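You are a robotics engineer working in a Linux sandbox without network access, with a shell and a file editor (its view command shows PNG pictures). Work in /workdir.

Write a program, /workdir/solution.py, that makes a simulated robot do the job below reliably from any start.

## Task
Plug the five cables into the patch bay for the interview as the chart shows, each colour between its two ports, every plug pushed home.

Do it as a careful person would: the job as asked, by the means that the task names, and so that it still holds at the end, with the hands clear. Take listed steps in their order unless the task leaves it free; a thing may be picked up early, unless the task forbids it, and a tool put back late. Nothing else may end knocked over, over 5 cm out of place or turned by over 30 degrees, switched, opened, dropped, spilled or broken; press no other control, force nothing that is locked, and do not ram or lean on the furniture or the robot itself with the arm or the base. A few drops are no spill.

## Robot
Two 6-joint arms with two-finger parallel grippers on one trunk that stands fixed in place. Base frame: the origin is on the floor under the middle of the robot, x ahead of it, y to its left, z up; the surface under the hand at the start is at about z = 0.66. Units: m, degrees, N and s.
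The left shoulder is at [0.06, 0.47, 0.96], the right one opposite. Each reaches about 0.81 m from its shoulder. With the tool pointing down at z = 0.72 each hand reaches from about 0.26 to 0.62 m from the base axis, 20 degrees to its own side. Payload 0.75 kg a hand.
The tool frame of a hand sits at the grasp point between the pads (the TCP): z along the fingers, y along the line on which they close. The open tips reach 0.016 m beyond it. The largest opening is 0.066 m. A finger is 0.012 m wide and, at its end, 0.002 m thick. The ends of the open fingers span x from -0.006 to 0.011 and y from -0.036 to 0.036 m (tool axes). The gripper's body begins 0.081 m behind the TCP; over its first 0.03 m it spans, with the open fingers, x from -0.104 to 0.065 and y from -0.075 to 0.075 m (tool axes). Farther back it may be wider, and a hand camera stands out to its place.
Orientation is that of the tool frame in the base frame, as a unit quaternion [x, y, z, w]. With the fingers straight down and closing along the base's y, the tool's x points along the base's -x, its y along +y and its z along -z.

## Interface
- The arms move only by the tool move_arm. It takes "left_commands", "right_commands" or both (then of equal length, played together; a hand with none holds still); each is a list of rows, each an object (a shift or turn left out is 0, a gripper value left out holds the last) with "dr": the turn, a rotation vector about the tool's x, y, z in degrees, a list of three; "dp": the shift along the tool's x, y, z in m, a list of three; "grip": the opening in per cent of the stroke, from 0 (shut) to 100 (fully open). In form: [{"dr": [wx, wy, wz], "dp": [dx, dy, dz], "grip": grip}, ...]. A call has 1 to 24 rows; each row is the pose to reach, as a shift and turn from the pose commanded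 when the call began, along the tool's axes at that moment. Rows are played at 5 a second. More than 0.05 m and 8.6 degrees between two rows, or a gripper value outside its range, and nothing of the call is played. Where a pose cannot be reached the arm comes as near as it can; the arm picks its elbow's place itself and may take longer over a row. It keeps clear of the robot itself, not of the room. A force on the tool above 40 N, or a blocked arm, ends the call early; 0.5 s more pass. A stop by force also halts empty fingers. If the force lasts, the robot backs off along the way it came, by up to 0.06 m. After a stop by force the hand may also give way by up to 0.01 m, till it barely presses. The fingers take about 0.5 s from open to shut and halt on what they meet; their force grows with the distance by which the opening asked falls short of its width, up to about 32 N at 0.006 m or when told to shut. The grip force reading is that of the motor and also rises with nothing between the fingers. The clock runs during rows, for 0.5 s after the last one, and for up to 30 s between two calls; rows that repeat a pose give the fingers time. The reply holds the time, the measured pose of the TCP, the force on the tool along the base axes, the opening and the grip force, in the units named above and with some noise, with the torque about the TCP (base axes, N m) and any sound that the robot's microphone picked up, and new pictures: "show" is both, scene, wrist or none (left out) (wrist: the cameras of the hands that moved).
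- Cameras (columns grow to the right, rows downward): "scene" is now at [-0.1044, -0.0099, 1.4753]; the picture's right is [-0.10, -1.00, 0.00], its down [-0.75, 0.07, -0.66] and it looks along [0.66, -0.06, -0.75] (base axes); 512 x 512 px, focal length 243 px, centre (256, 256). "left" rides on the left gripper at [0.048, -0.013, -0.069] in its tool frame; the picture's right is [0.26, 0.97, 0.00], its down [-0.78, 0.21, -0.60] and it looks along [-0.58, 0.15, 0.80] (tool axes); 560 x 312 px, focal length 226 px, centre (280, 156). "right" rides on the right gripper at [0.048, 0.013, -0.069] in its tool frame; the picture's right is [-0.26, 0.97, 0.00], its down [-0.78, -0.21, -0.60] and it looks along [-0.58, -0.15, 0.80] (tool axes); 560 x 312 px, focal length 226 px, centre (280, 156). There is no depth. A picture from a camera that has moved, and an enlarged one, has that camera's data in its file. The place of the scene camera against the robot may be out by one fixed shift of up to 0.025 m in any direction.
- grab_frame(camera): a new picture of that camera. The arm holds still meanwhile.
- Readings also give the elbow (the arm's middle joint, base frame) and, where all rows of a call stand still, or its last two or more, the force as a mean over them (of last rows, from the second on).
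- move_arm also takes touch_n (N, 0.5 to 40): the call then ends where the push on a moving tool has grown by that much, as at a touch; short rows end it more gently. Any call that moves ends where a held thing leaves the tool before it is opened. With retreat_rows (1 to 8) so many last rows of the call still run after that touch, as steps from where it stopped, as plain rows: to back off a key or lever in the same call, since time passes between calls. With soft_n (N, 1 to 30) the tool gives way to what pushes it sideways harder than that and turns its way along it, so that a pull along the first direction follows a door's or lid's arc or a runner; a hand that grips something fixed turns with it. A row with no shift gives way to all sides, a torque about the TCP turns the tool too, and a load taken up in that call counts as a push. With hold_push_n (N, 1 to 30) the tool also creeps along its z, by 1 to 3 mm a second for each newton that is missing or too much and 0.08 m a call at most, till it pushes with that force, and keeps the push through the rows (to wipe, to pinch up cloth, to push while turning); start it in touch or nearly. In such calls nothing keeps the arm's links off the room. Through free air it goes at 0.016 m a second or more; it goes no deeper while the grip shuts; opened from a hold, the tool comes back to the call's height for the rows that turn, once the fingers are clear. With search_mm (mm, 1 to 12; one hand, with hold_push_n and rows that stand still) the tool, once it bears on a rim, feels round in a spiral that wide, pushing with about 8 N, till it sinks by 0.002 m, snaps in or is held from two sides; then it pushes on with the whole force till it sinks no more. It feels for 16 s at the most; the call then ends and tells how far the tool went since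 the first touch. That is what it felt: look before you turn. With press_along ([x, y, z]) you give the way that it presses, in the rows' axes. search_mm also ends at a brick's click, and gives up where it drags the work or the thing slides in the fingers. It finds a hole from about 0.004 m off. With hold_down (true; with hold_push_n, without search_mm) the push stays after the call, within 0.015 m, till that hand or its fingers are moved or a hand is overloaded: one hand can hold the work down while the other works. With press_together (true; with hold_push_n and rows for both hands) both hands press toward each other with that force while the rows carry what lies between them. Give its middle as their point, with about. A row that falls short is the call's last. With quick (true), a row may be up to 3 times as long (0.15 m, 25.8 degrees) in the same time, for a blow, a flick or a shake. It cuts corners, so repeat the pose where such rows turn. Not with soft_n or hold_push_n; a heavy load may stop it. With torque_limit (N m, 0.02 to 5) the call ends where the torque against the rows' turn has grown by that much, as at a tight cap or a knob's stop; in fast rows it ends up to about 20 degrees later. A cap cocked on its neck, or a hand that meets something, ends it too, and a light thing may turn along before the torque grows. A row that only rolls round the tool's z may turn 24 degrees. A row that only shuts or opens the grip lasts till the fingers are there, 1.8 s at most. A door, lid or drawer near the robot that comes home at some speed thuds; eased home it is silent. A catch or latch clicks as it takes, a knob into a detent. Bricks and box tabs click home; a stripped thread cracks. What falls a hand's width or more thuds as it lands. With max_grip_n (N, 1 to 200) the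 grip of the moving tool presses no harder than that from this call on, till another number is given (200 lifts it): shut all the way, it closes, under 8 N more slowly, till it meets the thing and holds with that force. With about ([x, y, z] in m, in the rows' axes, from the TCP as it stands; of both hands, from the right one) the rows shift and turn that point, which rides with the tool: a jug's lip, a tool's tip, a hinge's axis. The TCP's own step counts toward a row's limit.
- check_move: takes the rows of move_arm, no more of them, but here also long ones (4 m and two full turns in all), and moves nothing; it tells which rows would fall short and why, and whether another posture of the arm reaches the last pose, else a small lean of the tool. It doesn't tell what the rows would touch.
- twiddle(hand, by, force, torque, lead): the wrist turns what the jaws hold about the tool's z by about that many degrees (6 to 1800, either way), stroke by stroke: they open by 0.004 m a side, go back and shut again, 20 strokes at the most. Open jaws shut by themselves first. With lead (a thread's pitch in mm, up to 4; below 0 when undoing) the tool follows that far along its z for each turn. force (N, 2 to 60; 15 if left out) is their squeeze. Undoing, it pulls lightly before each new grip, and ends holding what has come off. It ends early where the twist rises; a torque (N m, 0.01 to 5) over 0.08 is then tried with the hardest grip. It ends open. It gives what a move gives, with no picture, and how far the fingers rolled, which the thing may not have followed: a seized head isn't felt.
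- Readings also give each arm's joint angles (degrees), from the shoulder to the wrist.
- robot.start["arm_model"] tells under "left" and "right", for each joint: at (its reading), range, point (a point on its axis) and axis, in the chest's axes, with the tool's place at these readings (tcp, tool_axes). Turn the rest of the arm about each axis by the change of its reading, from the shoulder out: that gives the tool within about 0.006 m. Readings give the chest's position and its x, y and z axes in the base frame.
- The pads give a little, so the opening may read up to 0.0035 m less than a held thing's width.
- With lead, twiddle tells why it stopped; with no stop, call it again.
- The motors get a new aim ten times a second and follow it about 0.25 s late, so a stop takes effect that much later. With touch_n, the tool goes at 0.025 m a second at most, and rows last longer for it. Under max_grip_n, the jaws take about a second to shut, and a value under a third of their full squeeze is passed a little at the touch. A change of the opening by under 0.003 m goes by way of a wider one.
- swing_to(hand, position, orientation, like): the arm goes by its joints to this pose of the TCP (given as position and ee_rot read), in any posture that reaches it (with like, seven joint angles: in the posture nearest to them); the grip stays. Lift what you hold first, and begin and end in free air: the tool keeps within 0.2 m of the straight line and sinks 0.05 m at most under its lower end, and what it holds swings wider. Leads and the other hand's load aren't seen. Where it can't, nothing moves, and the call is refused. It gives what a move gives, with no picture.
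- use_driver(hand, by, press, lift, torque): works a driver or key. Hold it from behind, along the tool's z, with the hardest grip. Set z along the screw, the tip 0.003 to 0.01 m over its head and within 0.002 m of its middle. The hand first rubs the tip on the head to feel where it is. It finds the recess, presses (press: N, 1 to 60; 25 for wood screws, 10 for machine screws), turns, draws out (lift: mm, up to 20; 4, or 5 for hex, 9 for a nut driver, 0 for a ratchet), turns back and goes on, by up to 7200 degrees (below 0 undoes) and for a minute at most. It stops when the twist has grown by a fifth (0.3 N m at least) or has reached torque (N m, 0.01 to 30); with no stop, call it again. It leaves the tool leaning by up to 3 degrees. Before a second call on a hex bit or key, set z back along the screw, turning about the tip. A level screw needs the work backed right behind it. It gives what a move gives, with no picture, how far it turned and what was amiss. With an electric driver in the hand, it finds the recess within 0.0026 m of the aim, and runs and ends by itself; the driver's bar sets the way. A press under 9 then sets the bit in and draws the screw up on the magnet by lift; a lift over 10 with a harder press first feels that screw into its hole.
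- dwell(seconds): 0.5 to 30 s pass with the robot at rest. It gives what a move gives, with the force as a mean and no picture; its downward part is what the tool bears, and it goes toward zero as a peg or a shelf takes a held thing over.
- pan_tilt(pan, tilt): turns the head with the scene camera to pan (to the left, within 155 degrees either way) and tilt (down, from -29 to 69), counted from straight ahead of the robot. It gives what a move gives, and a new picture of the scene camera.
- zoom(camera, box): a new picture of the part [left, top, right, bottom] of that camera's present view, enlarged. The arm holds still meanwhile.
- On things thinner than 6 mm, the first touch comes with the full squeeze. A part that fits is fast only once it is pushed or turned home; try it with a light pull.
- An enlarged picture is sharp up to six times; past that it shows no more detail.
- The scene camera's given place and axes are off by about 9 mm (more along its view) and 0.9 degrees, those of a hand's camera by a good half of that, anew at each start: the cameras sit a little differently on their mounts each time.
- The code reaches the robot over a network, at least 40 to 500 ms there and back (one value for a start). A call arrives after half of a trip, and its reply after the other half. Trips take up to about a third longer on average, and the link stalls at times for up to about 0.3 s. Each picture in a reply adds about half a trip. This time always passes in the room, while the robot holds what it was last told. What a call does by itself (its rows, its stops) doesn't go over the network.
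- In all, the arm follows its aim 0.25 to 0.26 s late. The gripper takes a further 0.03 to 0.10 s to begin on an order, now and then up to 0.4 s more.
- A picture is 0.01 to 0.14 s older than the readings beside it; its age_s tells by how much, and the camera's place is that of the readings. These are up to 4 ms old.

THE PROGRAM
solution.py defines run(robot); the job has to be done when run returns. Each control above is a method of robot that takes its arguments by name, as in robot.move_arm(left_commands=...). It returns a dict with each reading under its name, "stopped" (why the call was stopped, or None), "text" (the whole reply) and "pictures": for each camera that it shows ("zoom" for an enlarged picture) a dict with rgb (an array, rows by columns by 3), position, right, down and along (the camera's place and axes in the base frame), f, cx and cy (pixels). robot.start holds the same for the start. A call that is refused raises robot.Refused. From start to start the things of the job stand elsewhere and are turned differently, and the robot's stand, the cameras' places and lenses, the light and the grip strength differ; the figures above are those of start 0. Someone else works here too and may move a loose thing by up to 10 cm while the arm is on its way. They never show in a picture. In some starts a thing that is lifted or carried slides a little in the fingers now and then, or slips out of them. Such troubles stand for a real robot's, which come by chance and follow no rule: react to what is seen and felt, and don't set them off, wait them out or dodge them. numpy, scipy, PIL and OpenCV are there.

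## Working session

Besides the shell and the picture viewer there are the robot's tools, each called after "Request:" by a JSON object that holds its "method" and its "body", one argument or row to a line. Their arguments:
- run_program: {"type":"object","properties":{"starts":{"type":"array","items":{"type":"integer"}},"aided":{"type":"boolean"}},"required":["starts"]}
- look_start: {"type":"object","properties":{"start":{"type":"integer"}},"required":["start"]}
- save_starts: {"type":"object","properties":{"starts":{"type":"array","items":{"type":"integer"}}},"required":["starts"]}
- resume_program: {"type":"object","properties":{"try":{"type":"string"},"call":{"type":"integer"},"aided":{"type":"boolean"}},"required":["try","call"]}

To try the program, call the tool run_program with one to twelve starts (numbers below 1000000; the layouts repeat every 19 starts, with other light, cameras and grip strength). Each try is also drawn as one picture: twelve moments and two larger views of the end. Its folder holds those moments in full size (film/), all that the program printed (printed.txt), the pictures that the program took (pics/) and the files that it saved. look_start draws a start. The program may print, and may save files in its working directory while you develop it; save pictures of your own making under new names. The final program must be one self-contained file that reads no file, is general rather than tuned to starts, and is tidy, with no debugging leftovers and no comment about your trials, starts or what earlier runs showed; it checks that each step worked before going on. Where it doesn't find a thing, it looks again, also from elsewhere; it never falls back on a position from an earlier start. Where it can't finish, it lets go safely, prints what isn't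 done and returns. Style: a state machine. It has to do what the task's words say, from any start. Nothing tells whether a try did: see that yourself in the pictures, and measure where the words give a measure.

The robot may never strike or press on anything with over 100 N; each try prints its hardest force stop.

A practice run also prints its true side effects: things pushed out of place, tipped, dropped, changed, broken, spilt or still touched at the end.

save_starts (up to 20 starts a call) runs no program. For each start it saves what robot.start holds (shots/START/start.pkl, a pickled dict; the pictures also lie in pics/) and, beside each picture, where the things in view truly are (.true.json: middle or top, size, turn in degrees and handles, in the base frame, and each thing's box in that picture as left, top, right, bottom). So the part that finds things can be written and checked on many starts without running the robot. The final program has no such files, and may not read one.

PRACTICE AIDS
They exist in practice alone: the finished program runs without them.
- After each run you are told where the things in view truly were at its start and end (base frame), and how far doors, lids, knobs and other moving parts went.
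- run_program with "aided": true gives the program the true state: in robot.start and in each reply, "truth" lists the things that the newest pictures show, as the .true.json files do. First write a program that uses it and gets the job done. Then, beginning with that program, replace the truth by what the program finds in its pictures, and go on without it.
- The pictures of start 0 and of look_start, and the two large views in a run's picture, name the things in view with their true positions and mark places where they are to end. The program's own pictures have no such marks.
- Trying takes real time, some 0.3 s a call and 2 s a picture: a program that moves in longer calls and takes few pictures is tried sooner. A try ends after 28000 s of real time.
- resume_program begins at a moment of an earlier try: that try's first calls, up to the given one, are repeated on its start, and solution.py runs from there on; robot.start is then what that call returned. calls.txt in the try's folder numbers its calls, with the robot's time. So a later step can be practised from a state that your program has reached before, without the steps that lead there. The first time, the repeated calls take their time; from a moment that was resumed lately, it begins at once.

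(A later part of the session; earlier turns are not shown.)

View /workdir/m.png

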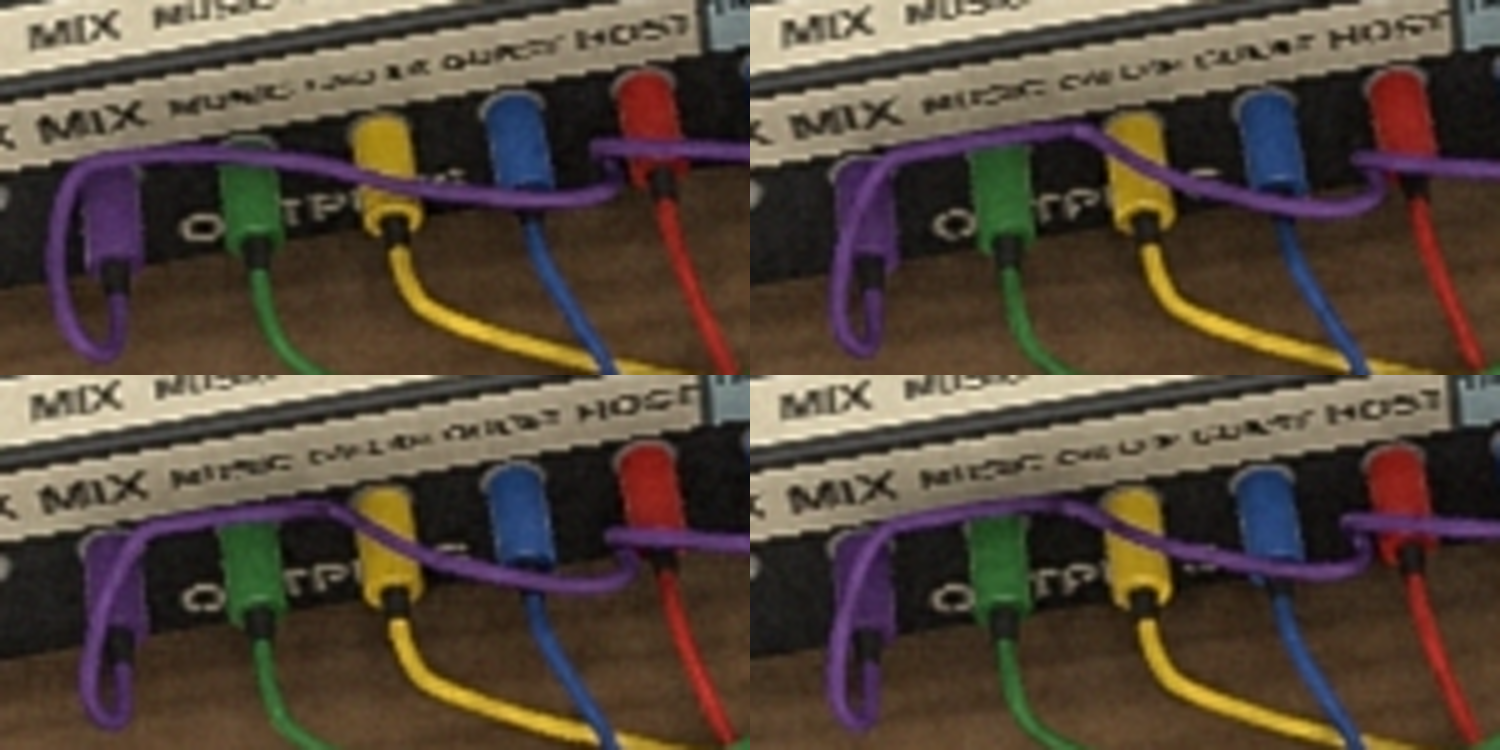

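```bash
cd /workdir; ls; wc -l src/*.py; cat src/b_see.py
```

```text
__pycache__
build.sh
dev.py
dockset.pkl
exp_pre.py
fitk.py
fitk2.py
geo.py
held.pkl
heldset
k2.py
kin.py
lg.sh
lib0.py
lib1.py
m.png
m2.png
mkdock.py
mkheld.py
mkset.py
mont.py
pics
replay.py
runs
sb.sh
set_scene.pkl
shots
show.py
solution.py
src
src_017
src_018
src_022
start0
t1.py
t10.py
t11.py
t12.py
t13.py
t14.py
t15.py
t16.py
t17.py
t18.py
t19.py
t2.py
t20.py
t21.py
t22.py
t23.py
t24.py
t25.py
t26.py
t27.py
t28.py
t29.py
t3.py
t30.py
t31.py
t32.py
t33.py
t34.py
t35.py
t36.py
t37.py
t38.py
t39.py
t4.py
t5.py
t6.py
t7.py
t8.py
t9.py
   238 src/a_arm.py
   511 src/b_see.py
   244 src/c_hand.py
   187 src/d_port.py
    45 src/e1.py
    74 src/e2.py
    39 src/e3.py
    13 src/e4.py
    18 src/e5.py
    16 src/e6.py
    79 src/e_chart.py
   467 src/f_job.py
    37 src/x_dev.py
  1968 total


# ---------------------------------------------------------------- pictures and edge fitting

FINGER_TIP, FINGER_HALF, FINGER_THICK = 0.016, 0.005, 0.002
FINGER_FLARE, FINGER_WEDGE, FINGER_SLOPE = 0.2, 0.42, 0.08
# Cross-sections of a finger's blade and knuckle: height along the tool, half width, inner and outer face.
FINGER_PARTS = (((0.016, 0.005, 0.0, 0.002), (-0.045, 0.0175, 0.005, 0.028)),
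                ((-0.036, 0.015, 0.008, 0.038), (-0.050, 0.015, 0.008, 0.055)))


class View:
    """A picture with its camera."""

    def __init__(self, picture, shift=0.0, hand=None):
        self.rgb = np.asarray(picture["rgb"], np.float32)[..., :3]
        self.origin = np.array(picture["position"], float) + shift
        self.hand = hand
        axes = np.array([picture["right"], picture["down"], picture["along"]], float).T
        self.axes = Rotation.from_matrix(axes).as_matrix()
        self.f = float(picture["f"])
        self.centre = np.array([picture["cx"], picture["cy"]], float) - 0.5
        self.size = np.array(self.rgb.shape[1::-1])
        self.hsv = cv2.split(cv2.cvtColor(cv2.GaussianBlur(self.rgb, (0, 0), 0.7), cv2.COLOR_RGB2HSV))

    def local(self, points):
        return (points - self.origin) @ self.axes

    def project(self, points):
        local = self.local(points)
        return self.centre + self.f * local[..., :2] / np.maximum(local[..., 2:], 1e-3)

    def ray(self, pixels):
        flat = (np.asarray(pixels, float) - self.centre) / self.f
        return unit(np.concatenate([flat, np.ones_like(flat[..., :1])], axis=-1) @ self.axes.T)

    def on_level(self, pixels, height):
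        ray = self.ray(pixels)
        return self.origin + ray * (height - self.origin[2]) / np.minimum(ray[..., 2:], -1e-3)

    def holds(self, pixels, margin=0.0):
        return np.all((pixels >= margin) & (pixels <= self.size - 1 - margin), axis=-1)

    def box_round(self, point, times):
        """The part of the picture round the point that a zoom enlarges so many times."""
        half = self.size / 2 / times
        middle = np.clip(self.project(point), half, self.size - half)
        return [int(edge) for edge in np.r_[middle - half, middle + half]]

    def scale(self, points):
        """Pixels to a metre at the points."""
        return self.f / np.maximum(self.local(points)[..., 2], 0.03)

    def finger_mask(self, sides=(-1, 1), margin=0.001):
        """Where the fingers of the camera's own hand cover the picture."""
        mask = np.zeros(self.rgb.shape[:2], np.uint8)
        if self.hand is not None:
            p, R, width = self.hand
            for side in sides:
                for part in FINGER_PARTS:
                    corners = [(x * half, side * (width / 2 + y), z)
                               for z, half, inner, outer in part for x in (-1, 1) for y in (inner, outer)]
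                    pixels = self.project(np.array(corners) @ R.T + p)
                    cv2.fillConvexPoly(mask, cv2.convexHull(np.rint(pixels).astype(np.int32)), 1)
        grow = 2 * int(round(margin * self.f / 0.09)) + 1
        return cv2.dilate(mask, cv2.getStructuringElement(cv2.MORPH_ELLIPSE, (grow, grow))) > 0

    def shows(self, points, covered):
        """Which points lie in the picture and outside the mask."""
        pixels = self.project(points)
        column, row = np.clip(np.rint(pixels), 0, self.size - 1).astype(int).T
        return self.holds(pixels, 2) & (self.local(points)[:, 2] > 0.02) & ~covered[row, column]


def sample(image, pixels):
    pixels = np.asarray(pixels, np.float32)
    return cv2.remap(image, pixels[..., 0], pixels[..., 1], cv2.INTER_LINEAR, borderMode=cv2.BORDER_REPLICATE)


def find_edges(image, pixels, normals, reach):
    """Along each normal: the offset, in pixels, of the best edge, and its steepness.

    In a grey image an edge is a fall in brightness, in a colour image any change.
    """
    steps = np.arange(-np.ceil(reach) - 1.5, np.ceil(reach) + 1.6, 0.5)
    line = pixels[:, None] + steps[:, None] * normals[:, None]
    across = normals[:, None, ::-1] * [1, -1]
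    left, middle, right = (sample(image, line + side * across) for side in (-1.0, 0.0, 1.0))
    profile = (left + middle + right) / 3
    fall, skew = profile[:, :-2] - profile[:, 2:], (left - right)[:, 1:-1]
    if image.ndim == 3:
        fall, skew = np.linalg.norm(fall, axis=2), np.linalg.norm(skew, axis=2)
    fall, steps = fall - 0.5 * np.abs(skew), steps[1:-1]
    peaks = (fall[:, 1:-1] >= fall[:, :-2]) & (fall[:, 1:-1] >= fall[:, 2:])
    best = 1 + np.argmax(peaks * fall[:, 1:-1] * np.exp(-(steps[1:-1] / reach) ** 2), axis=1)
    rows = np.arange(len(pixels))
    before, peak, after = (fall[rows, best + k] for k in (-1, 0, 1))
    fine = 0.25 * (before - after) / np.minimum(before - 2 * peak + after, -1e-6)
    return steps[best] + np.clip(fine, -0.25, 0.25), peak * peaks[rows, best - 1]


class Fit:
    """A model's pose, how well it is known (covariance), and how well each point of its outline met an edge."""

    def __init__(self, p, R, doubt, met=np.zeros(1)):
        self.p, self.R, self.doubt, self.met = p, R, doubt, met

    @classmethod
    def guess(cls, p, R, shift, twist, axes=np.eye(3)):
        """A pose that may be off by shift (m) and twist (degrees) along the axes."""
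        spread = np.kron(np.eye(2), axes) * np.r_[np.ones(3) * shift, np.ones(3) * np.radians(twist)]
        return cls(np.asarray(p, float), R, spread @ spread.T)

    def scatter(self, count):
        """This pose and others that are as likely."""
        steps = np.random.default_rng(0).multivariate_normal(np.zeros(6), self.doubt, count - 1)
        return [self] + [Fit(self.p + step[:3], rotmat(step[3:]) @ self.R, self.doubt) for step in steps]


def fit_edges(view, image, outline, prior, reaches, contrast, start=None):
    """Moves a rigid model till its outline lies on the picture's edges.

    outline(p, R) gives points on the edges, their tangents, and directions toward the darker side.
    """
    p, R = (start or prior).p, (start or prior).R
    known = np.linalg.inv(prior.doubt)
    for reach in reaches:
        points, tangents, outward = outline(p, R)
        if len(points) < 8:
            return Fit(prior.p, prior.R, prior.doubt)
        pixels = view.project(points)
        along = unit(view.project(points + 1e-4 * tangents) - pixels + 1e-12)
        normals = along[:, ::-1] * [1, -1]
        normals *= np.where(np.sum(normals * (view.project(points + 1e-4 * outward) - pixels), 1) < 0, -1, 1)[:, None]
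        offsets, steepness = find_edges(image, pixels, normals, reach)
        local = view.local(points)
        local[:, 2] = np.maximum(local[:, 2], 0.02)
        strong = view.holds(pixels, 2) * np.clip(2 * steepness / contrast - 1, 0, 1)
        slope = np.c_[normals, -np.sum(normals * local[:, :2], 1) / local[:, 2]] * view.f / local[:, 2:]
        slope = slope @ view.axes.T
        J = np.c_[slope, np.cross(points - p, slope)]
        drift = np.r_[p - prior.p, rotvec(R @ prior.R.T)]
        step = np.zeros(6)
        for width in (reach, 0.6 * reach, 0.4 * reach):
            met = strong * np.clip(1 - ((offsets - J @ step) / max(width, 1.5)) ** 2, 0, 1) ** 2
            scaled = J * (met / (0.5 * reach) ** 2)[:, None]
            information = scaled.T @ J + known
            step = np.linalg.solve(information, scaled.T @ offsets - known @ drift)
        p, R = p + step[:3], rotmat(step[3:]) @ R
    return Fit(p, R, np.linalg.inv(information), met)


def rigid(points, tangents, outward):
    return lambda p, R: (points @ R.T + p, tangents @ R.T, outward @ R.T)


def fit_fingertips(view):
    """How far the camera sits from where the view has it (tool axes), and how well the fingertips fit."""
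    p, R, width = view.hand
    parts = []
    for side in (-1, 1):
        corner = np.array([FINGER_HALF, side * width / 2, FINGER_TIP])
        for start, way, length, bright in (
                (corner, -X, 2 * FINGER_HALF, Z - 0.3 * side * Y),
                (corner + side * FINGER_THICK * Y, unit(np.array([FINGER_FLARE, side * FINGER_WEDGE, -1])), 0.02, X),
                (corner - 2 * FINGER_HALF * X, unit(np.array([-FINGER_FLARE, side * FINGER_SLOPE, -1])), 0.02, -side * Y)):
            parts += [(start + way * k, way, -bright) for k in np.arange(0.001, length - 0.0005, 0.001)]
    outline = rigid(*(np.array(column) for column in zip(*parts)))
    image = np.log(view.rgb.max(2) + 20)
    prior = Fit.guess(p, R, 0.007, 0.01)
    fits = [fit_edges(view, image, outline, prior, (20, 12, 8, 5, 3, 2, 1.5), 0.15, start) for start in prior.scatter(8)]
    best = max(fits, key=lambda fit: fit.met.mean())
    return R.T @ (p - best.p), best.met.mean()


# ---------------------------------------------------------------- the patch bay

# The bay's frame lies amid the row of ports, x into the bay, z up.
PORT_COUNT, PORT_PITCH, PORT_HEIGHT = 12, 0.036, 0.045
RING_RADIUS, HOLE_RADIUS = 0.00875, 0.00375
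BAY_WIDTH, BAY_DEPTH, BAY_TOP = 0.46, 0.16, 0.043
STRIP_END, STRIP_GAP, STRIP_LOW, STRIP_HIGH = 0.2163, 0.001, 0.0102, 0.038
DESK = 0.66


def port_place(index):
    return Y * PORT_PITCH * ((PORT_COUNT - 1) / 2 - index)


def bay_edges():
    """Points, tangents and dark sides of the rings and the label strips."""
    parts = []

    def straight(a, b, dark, spacing):
        a, b = np.array(a, float), np.array(b, float)
        count = int(norm(b - a) / spacing)
        parts.extend((a + (b - a) * (k + 0.5) / count, unit(b - a), dark) for k in range(count))

    for index in range(PORT_COUNT):
        for radius, count, sign in ((RING_RADIUS, 24, 1), (HOLE_RADIUS, 8, -1)):
            for angle in np.arange(count) * 2 * np.pi / count:
                spoke = np.array([0, np.cos(angle), np.sin(angle)])
                parts.append((port_place(index) + radius * spoke, np.cross(X, spoke), sign * spoke))
    straight((0, -STRIP_END, STRIP_LOW), (0, STRIP_END, STRIP_LOW), -Z, 0.004)
    straight((0, -STRIP_END, STRIP_HIGH), (0, STRIP_END, STRIP_HIGH), Z, 0.004)
    for side in (-1, 1):
        straight((0, side * STRIP_END, STRIP_LOW), (0, side * STRIP_END, STRIP_HIGH), side * Y, 0.002)
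        straight((0, side * STRIP_GAP, STRIP_LOW), (0, side * STRIP_GAP, STRIP_HIGH), -side * Y, 0.002)
    return [np.array(column) for column in zip(*parts)]


BAY_EDGES = bay_edges()


def bay_image(view):
    return np.sqrt(view.rgb.min(2) + 5)


def bay_outline(view, covered, pivot, filled):
    """The bay's edges about the pivot, less the rings of the filled ports and what the mask hides."""
    bare = np.ones(len(BAY_EDGES[0]), bool)
    for index in filled:
        bare &= np.linalg.norm(BAY_EDGES[0] - port_place(index), axis=1) > RING_RADIUS + 1e-4

    def outline(p, R):
        points, tangents, outward = rigid(BAY_EDGES[0] - pivot, *BAY_EDGES[1:])(p, R)
        free = bare & view.shows(points, covered)
        return points[free], tangents[free], outward[free]
    return outline


def bay_score(view, covered, pivot, fit):
    """Edges that are met count for a fit; those missed, and label strips of the wrong colour, against it."""
    strips = np.array([(0, y, z) for y in np.arange(-0.213, 0.214, 0.002) for z in (0.0125, 0.036)])
    points = (strips - pivot) @ fit.R.T + fit.p
    free, wrong = view.shows(points, covered), 0
    if free.any():
        blueness = np.log(sample(view.rgb + 10, view.project(points[free])[None])[0]) @ [-1, 0, 1]
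        cream, blue = np.percentile(blueness, (5, 95))
        if blue - cream > 0.2:
            wrong = np.sum((blueness > (cream + blue) / 2) != (strips[free, 1] < 0))
    return fit.met.sum() - 0.5 * (1 - fit.met).sum() - wrong


def likely_bays(view, prior, covered, pivot, count):
    """Those of many poses like the prior that put the label strips on bright pixels and the case on dark ones."""
    along = np.linspace(-0.2, 0.2, 21)
    bands = ((0, 0.013, 1), (0, 0.035, 1), (0.012, BAY_TOP, 1), (0, -0.014, -1), (0, -0.024, -1), (0.045, BAY_TOP, -1))
    points = np.array([(x, y, z) for x, z, _ in bands for y in along]) - pivot
    signs = np.repeat([sign for _, _, sign in bands], len(along))
    light = bay_image(view)
    light = np.clip((light - (light[~covered].min() + light.max()) / 2) / (0.15 * np.ptp(light)), -1, 1) * ~covered
    steps = np.random.default_rng(0).multivariate_normal(np.zeros(6), prior.doubt, 8000)
    axes = rotmat(steps[:, 3:]) @ prior.R
    pixels = view.project(prior.p + steps[:, None, :3] + points @ axes.transpose(0, 2, 1))
    scores = (sample(cv2.GaussianBlur(light, (0, 0), 2.5), pixels) * view.holds(pixels)) @ signs
    return [prior] + [Fit(prior.p + steps[k, :3], axes[k], prior.doubt) for k in np.argsort(-scores)[:count]]


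def search_bay(view, prior, covered, filled, tries, reaches, pivot=np.zeros(3)):
    """The bay near the prior, which gives the place of the pivot, a point of the bay's frame.

    The row of ports repeats, so shifts by whole ports are tried too; margin tells how much better the best one fits.
    """
    image, outline = bay_image(view), bay_outline(view, covered, pivot, filled)
    best = max((fit_edges(view, image, outline, prior, reaches, 0.8, start)
                for start in likely_bays(view, prior, covered, pivot, tries)), key=lambda fit: fit.met.sum())
    shifted = []
    for ports in range(-4, 5):
        start = Fit(best.p + ports * PORT_PITCH * best.R[:, 1], best.R, prior.doubt)
        shifted.append(fit_edges(view, image, outline, start, reaches[-3:], 0.8))
    scores = [bay_score(view, covered, pivot, fit) for fit in shifted]
    best = shifted[np.argmax(scores)]
    best.p, best.margin = best.p - best.R @ pivot, max(scores) - sorted(scores)[-2]
    return best


def spot_bay(view):
    """Rough poses of the bay on the desk: where a bright strip lies over a dark band, between dark ends."""
    along = np.linspace(-0.2, 0.2, 15)
    bright = [(0, y, z) for y in along for z in (0.015, 0.033)]
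    dark = [(x, y, z) for y in along for x, z in ((0, -0.015), (0.075, BAY_TOP), (0.145, BAY_TOP))]
    ends = [(x, side * 0.222, BAY_TOP) for side in (-1, 1) for x in (0.04, 0.07, 0.1, 0.13, 0.15)]
    image = np.sqrt(cv2.GaussianBlur(view.rgb.max(2), (0, 0), 1.5))
    places = np.stack(np.meshgrid(np.arange(0.30, 0.66, 0.004), np.arange(-0.3, 0.3, 0.008), DESK + PORT_HEIGHT), -1)
    places, found = places.reshape(-1, 3), []
    for yaw in np.arange(-24, 25, 2):
        R = turn(Z, yaw)
        level = lambda points: sample(image, view.project(places[:, None] + np.array(points) @ R.T)).mean(1)
        score = 2 * level(bright) - 1.5 * level(dark) - 0.5 * level(ends)
        found.append((score.max(), places[score.argmax()], R))
    return max(found, key=lambda entry: entry[0])[1:]


# ---------------------------------------------------------------- plugs

# A plug's frame lies amid its barrel, x toward the tip.
BARREL_RADIUS, BARREL_END, PIN_RADIUS, PIN_END, PIN_TIP = 0.00745, 0.0141, 0.00315, 0.0438, 0.045
SEATED, FILL = 0.015, 0.72
RELIEF = ((-0.016, 0.005), (-0.019, 0.0047), (-0.022, 0.0043), (-0.025, 0.004))
# For each colour: its hue, how far that may stray, and a mix of red, green and blue in which it stands out.
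COLOURS = {"red": (0, 14, (1, -2, 1)), "yellow": (49, 11, (-1, 2, -1)), "green": (122, 40, (-1, 2, -1)),
           "blue": (220, 20, (-1.4, 0, 1.4)), "purple": (279, 33, (1, -2, 1))}


def frame_along(axis):
    side = unit(np.cross(Z + 0.01 * Y, axis))
    return np.column_stack([axis, side, np.cross(axis, side)])


def cylinder_outline(eye, radius, first, last, count):
    """Points, tangents and outer sides of the outline of a cylinder along x, seen from eye."""
    toward = unit(eye * [0, 1, 1] + 1e-9)
    aside = np.cross(X, toward)
    graze = np.arccos(np.clip(radius / (eye @ toward + 1e-9), 0, 1))
    spokes = lambda angles: np.outer(np.cos(angles), toward) + np.outer(np.sin(angles), aside)
    parts = []
    for side, end in ((-1, first), (1, last)):
        spoke = spokes(np.full(count, side * graze))
        stations = np.linspace(first + 0.0015, last - 0.0015, count)[:, None] * X
        parts.append((stations + radius * spoke, np.tile(X, (count, 1)), spoke))
        facing = side * (eye[0] - end) > 0
        spoke = spokes(np.linspace(graze, 2 * np.pi - graze, count) if facing else np.linspace(-graze, graze, count))
        parts.append((end * X + radius * spoke, np.cross(X, spoke), spoke + side * X))
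    return [np.vstack(column) for column in zip(*parts)]


def plug_outline(view, covered, with_pin):
    """The outline of a plug, less what the plug itself or the mask hides."""
    def outline(p, R):
        eye = (view.origin - p) @ R
        parts = [cylinder_outline(eye, BARREL_RADIUS, -BARREL_END, BARREL_END, 24)]
        discs = list(RELIEF)
        if with_pin:
            pin = cylinder_outline(eye, PIN_RADIUS, BARREL_END, PIN_END, 16)
            parts.append([column[pin[0][:, 0] > BARREL_END + 0.001] for column in pin])
            discs.append((BARREL_END - 1e-5, BARREL_RADIUS + 0.0004))
        points, tangents, outward = (np.vstack(column) for column in zip(*parts))
        free = view.shows(points @ R.T + p, covered)
        for station, radius in discs:
            share = (station - eye[0]) / (points[:, 0] - eye[0] + 1e-9)
            passing = np.linalg.norm((eye + share[:, None] * (points - eye))[:, 1:], axis=1)
            free &= ~((share > 0) & (share < 0.99) & (passing < radius))
        return points[free] @ R.T + p, tangents[free] @ R.T, outward[free] @ R.T
    return outline


def plug_mask(view, centre, axis):
    """Where a plug covers the picture."""
    mask, R = np.zeros(view.rgb.shape[:2], np.uint8), frame_along(axis)
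    for radius, first, last in ((BARREL_RADIUS + 0.0006, -0.025, BARREL_END), (PIN_RADIUS + 0.0006, 0.0, PIN_END)):
        points = cylinder_outline((view.origin - centre) @ R, radius, first, last, 12)[0]
        cv2.fillConvexPoly(mask, cv2.convexHull(np.rint(view.project(points @ R.T + centre)).astype(np.int32)), 1)
    return mask > 0


def colour_image(view, colour):
    return view.rgb @ np.array(COLOURS[colour][2], np.float32)


def colour_mask(view, colour):
    hue, saturation, value = view.hsv
    middle, stray, _ = COLOURS[colour]
    least = 0.45 if colour in ("red", "yellow") else 0.25
    return (np.abs((hue - middle + 180) % 360 - 180) < stray) & (saturation > least) & (value > 30)


def others_mask(view, colour):
    return ndimage.binary_dilation(np.any([colour_mask(view, other) for other in COLOURS if other != colour], axis=0), iterations=2)


def bridged_mask(view, colour, scale):
    """The pixels of that colour, and those of other cables where they cross it."""
    painted, others = colour_mask(view, colour), others_mask(view, colour)
    size = 2 * int(0.005 * scale) + 1
    closed = cv2.morphologyEx(painted.astype(np.uint8), cv2.MORPH_CLOSE, cv2.getStructuringElement(cv2.MORPH_ELLIPSE, (size, size)))
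    return painted | (others & (closed > 0))


def barrel_fill(view, painted, fit, covered):
    """The share of the barrel's picture that has the plug's colour."""
    axis = fit.R[:, 0]
    across = unit(np.cross(axis, fit.p - view.origin))
    points = np.array([fit.p + x * axis + y * across for x in np.linspace(-0.009, 0.012, 8) for y in np.linspace(-0.0052, 0.0052, 5)])
    points = points[view.shows(points, covered)]
    return sample(painted.astype(np.float32), view.project(points[None])).mean() if len(points) > 12 else 0.0


def fit_plug(view, colour, prior, covered, tries):
    """The plug of that colour, close by and near the prior pose: first by its colour, then by all its edges."""
    scale = view.scale(prior.p)
    reaches = np.maximum(2.0, scale * np.array([4, 3, 2, 1.5, 1, 0.6]) / 1000)
    image, outline = cv2.GaussianBlur(colour_image(view, colour), (0, 0), 1), plug_outline(view, covered, False)
    fits = [fit_edges(view, image, outline, prior, reaches, 5, start) for start in prior.scatter(tries)]
    rough = max(fits, key=lambda fit: fit.met.sum() * min(0.3, norm(np.cross(fit.R[:, 0], unit(fit.p - view.origin)))))
    reaches = np.maximum(1.5, scale * np.array([1, 0.8, 0.6, 0.4, 0.3]) / 1000)
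    fine = fit_edges(view, np.sqrt(view.rgb + 5), plug_outline(view, covered, True), prior, reaches, 0.6, rough)
    painted = bridged_mask(view, colour, scale)
    sheen = (view.hsv[1] < 0.4) & (image > 0.25 * np.median(image[painted])) if painted.any() else painted
    fine.coloured, fine.fill = rough.met.sum(), barrel_fill(view, painted | sheen, fine, covered)
    return fine


def point_to_tip(view, mask, fit):
    """Turns the fit round if its tip lies at the end with the black sleeve and the cable, which the mask shows."""
    def rear_signs(axis):
        def patch(image, stations, radius):
            offsets = [k * radius * fit.R[:, 1] for k in (-1, 0, 1)]
            return sample(image, view.project(fit.p + np.array(stations)[:, None, None] * axis + offsets))
        sleeve = np.log(patch(view.hsv[2], (0.018, 0.02, 0.022, 0.024), 0.0012) + 10).mean(1).min()
        return 1.5 * patch(mask, (0.029, 0.033, 0.037, 0.041), 0.0025).max(1).mean() - sleeve

    fit.sureness = rear_signs(-fit.R[:, 0]) - rear_signs(fit.R[:, 0])
    if fit.sureness < 0:
        fit.R, fit.sureness = frame_along(-fit.R[:, 0]), -fit.sureness
    return fit


def resting_places(view, pixels, bay):
    """Where the middle of a plug would lie that shows at these pixels: on the desk, a tray or the bay's top."""
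    high = view.on_level(pixels, bay.p[2] + BAY_TOP + BARREL_RADIUS)
    local = (high - bay.p) @ bay.R
    on_top = (np.abs(local[..., 0] - BAY_DEPTH / 2) < BAY_DEPTH / 2) & (np.abs(local[..., 1]) < BAY_WIDTH / 2)
    return np.where(on_top[..., None], high, view.on_level(pixels, DESK + 0.011))


def spot_plugs(view, colour, covered, bay):
    """The plugs of that colour that lie about."""
    places = resting_places(view, np.stack(np.meshgrid(np.arange(view.size[0]), np.arange(view.size[1])), -1), bay)
    scale = view.scale(places)
    on_desk = (np.abs(places[..., 0] - 0.42) < 0.3) & (np.abs(places[..., 1]) < 0.72) & ~covered
    if not np.any(on_desk & colour_mask(view, colour)):
        return []
    painted = bridged_mask(view, colour, np.median(scale[on_desk & colour_mask(view, colour)]))
    thickness = ndimage.distance_transform_edt(painted & on_desk) / scale
    thickness *= (thickness * scale > 1.9) & (ndimage.uniform_filter(view.hsv[1], 5) > 0.37)
    image, outline, fits = colour_image(view, colour), plug_outline(view, covered, False), []
    cable = colour_mask(view, colour).astype(np.float32)
    while thickness.max() > 0.0042:
        seed = np.unravel_index(thickness.argmax(), thickness.shape)
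        thickness[np.linalg.norm(places - places[seed], axis=2) < 0.008] = 0
        reaches = np.maximum(2.0, scale[seed] * np.array([6, 4, 3, 2, 1.5, 1]) / 1000)
        for yaw in range(0, 180, 20):
            prior = Fit.guess(places[seed], turn(Z, yaw), (0.008, 0.008, 0.006), (1, 5, 20), turn(Z, yaw))
            fit = fit_edges(view, image, outline, prior, reaches, 12)
            if fit.met.sum() > 33:
                fits.append(point_to_tip(view, cable, fit))
    found = []
    for fit in sorted(fits, key=lambda fit: -fit.met.sum() - 10 * fit.sureness):
        if fit.sureness > 1.15 and barrel_fill(view, painted, fit, covered) > FILL:
            found.append(fit)
            painted &= ~plug_mask(view, fit.p, fit.R[:, 0])
    return found


def spot_cable(view, colour):
    """Places on the desk where the cable of that colour runs straight, each with its direction either way."""
    places = view.on_level(np.argwhere(colour_mask(view, colour) & ~view.finger_mask())[:, ::-1], DESK + 0.008)
    places = places[(np.abs(places[:, 0] - 0.42) < 0.25) & (np.abs(places[:, 1]) < 0.72)]
    found, left = [], np.ones(len(places), bool)
    while left.any():
        gaps = np.linalg.norm(places - places[left.argmax()], axis=1)
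        left &= gaps > 0.01
        near = places[gaps < 0.015]
        _, spread, ways = np.linalg.svd(near - near.mean(0), full_matrices=False)
        if len(near) > 15 and spread[1] < 0.35 * spread[0]:
            found += [Fit(near.mean(0), frame_along(sign * ways[0]), None) for sign in (1, -1)]
    return found


def spot_offered(view, colour, guess, covered):
    """The plug that the other hand holds out some way from the guess, or None; its width tells how far it is."""
    thickness = ndimage.distance_transform_edt(colour_mask(view, colour) & ~covered)
    labels, count = ndimage.label(thickness > 0.6 * BARREL_RADIUS * view.scale(guess.p))
    found = []
    for label in range(1, count + 1):
        ray = view.ray(ndimage.center_of_mass(thickness ** 4, labels, label)[::-1])
        distance = view.f * BARREL_RADIUS / thickness[labels == label].max() / (ray @ view.axes[:, 2])
        prior = Fit.guess(view.origin + distance * ray, guess.R, (0.08 * distance, 0.003, 0.003), 8, frame_along(ray))
        fit = fit_plug(view, colour, prior, covered, 30)
        trace(None, "offered", (fit.p - guess.p) * 1000, np.degrees(fit.R[:, 0] - guess.R[:, 0]), fit.coloured, fit.fill)
        if fit.coloured > 30 and fit.fill > FILL and norm(fit.p - guess.p) < 0.07:
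            found.append(fit)
    return min(found, key=lambda fit: norm(fit.p - guess.p), default=None)


def plug_gap(view, bay, index, colour):
    """How far the plug of that colour stands out of the port, or None if there is none."""
    axis, covered = bay.R[:, 0], view.finger_mask()
    seat = bay.p + bay.R @ port_place(index) - SEATED * axis
    image, outline = colour_image(view, colour), plug_outline(view, covered, False)
    priors = [Fit.guess(seat - gap * axis, bay.R, (0.004, 0.0006, 0.0003), (0.5, 1, 1.5), bay.R) for gap in np.arange(0, 0.025, 0.004)]
    fit = max((fit_edges(view, image, outline, prior, (4, 3, 2, 1.5), 12) for prior in priors), key=lambda fit: fit.met.sum())
    fill = barrel_fill(view, colour_mask(view, colour), fit, covered)
    trace(None, "gap", index, colour, (seat - fit.p) @ bay.R * 1000, fit.met.sum(), fill)
    return (seat - fit.p) @ axis if fit.met.sum() > 25 and fill > 0.5 else None


def wood_mask(view):
    hue, saturation, value = view.hsv
    return ndimage.binary_opening((hue > 15) & (hue < 38) & (saturation > 0.33) & (value > 40), np.ones((3, 3)))


def find_wall(view, bay):
    """How far ahead the wall stands: where the wooden desk top ends beside the bay."""
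    places = view.on_level(np.argwhere(wood_mask(view))[:, ::-1], DESK)
    aside = np.abs(places[:, 1] - bay.p[1])
    places = places[(aside > BAY_WIDTH / 2 + 0.03) & (np.abs(places[:, 1]) < 0.55) & (places[:, 0] < 0.85)]
    bands = np.rint(places[:, 1] / 0.04)
    ends = [places[bands == band, 0].max() for band in np.unique(bands)]
    return max(np.median(ends) if ends else 0.0, bay.p[0] + BAY_DEPTH)
```

```bash
cd /workdir; cat t39.py; cat build.sh
```

```text
from dev import *
import re
def gap2(view, bay, index, colour, covered):
    axis = bay.R[:, 0]
    seat = bay.p + bay.R @ port_place(index) - SEATED * axis
    image, outline = colour_image(view, colour), plug_outline(view, covered, False)
    priors = [Fit.guess(seat - gap * axis, bay.R, (0.004, 0.0006, 0.0003), (0.5, 1, 1.5), bay.R) for gap in np.arange(0, 0.025, 0.004)]
    fits=[fit_edges(view, image, outline, prior, (4, 3, 2, 1.5), 12) for prior in priors]
    return ' '.join('%.1f(%.0f/%d)'%((seat - fit.p) @ axis*1000,fit.met.sum(),len(fit.met)) for fit in fits[:4])
L=load('024_start36'); ims=[]
for n in (955,993,1020,1050):
    v=View(pic(L,n)); prior=Fit.guess(np.array([0.489,-0.108,0.705]),np.eye(3),(0.02,0.012,0.008),(1,1,2),frame_along(unit(np.array([0.489,-0.108,0.705])-v.origin)))
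    bay=search_bay(v,prior,v.finger_mask(),set(range(1,11)),20,(8,6,4,3,2,1.5))
    for i,c in ((2,'green'),(1,'purple'),(3,'yellow'),(5,'red')):
        print(n,i,gap2(v,bay,i,c,v.finger_mask()),' | ',gap2(v,bay,i,c,others_mask(v,c)))
    u=v.project(bay.p+bay.R@port_place(3)).astype(int); ims.append(cv2.resize(v.rgb[u[1]-25:u[1]+50,u[0]-75:u[0]+75].astype(np.uint8),None,fx=5,fy=5,interpolation=cv2.INTER_CUBIC))
sheet(ims,h=375)
cd /workdir/src; cat a_arm.py b_see.py c_hand.py d_port.py $(ls e_chart.py 2>/dev/null) f_job.py x_dev.py > ../solution.py; python -m py_compile ../solution.py
```

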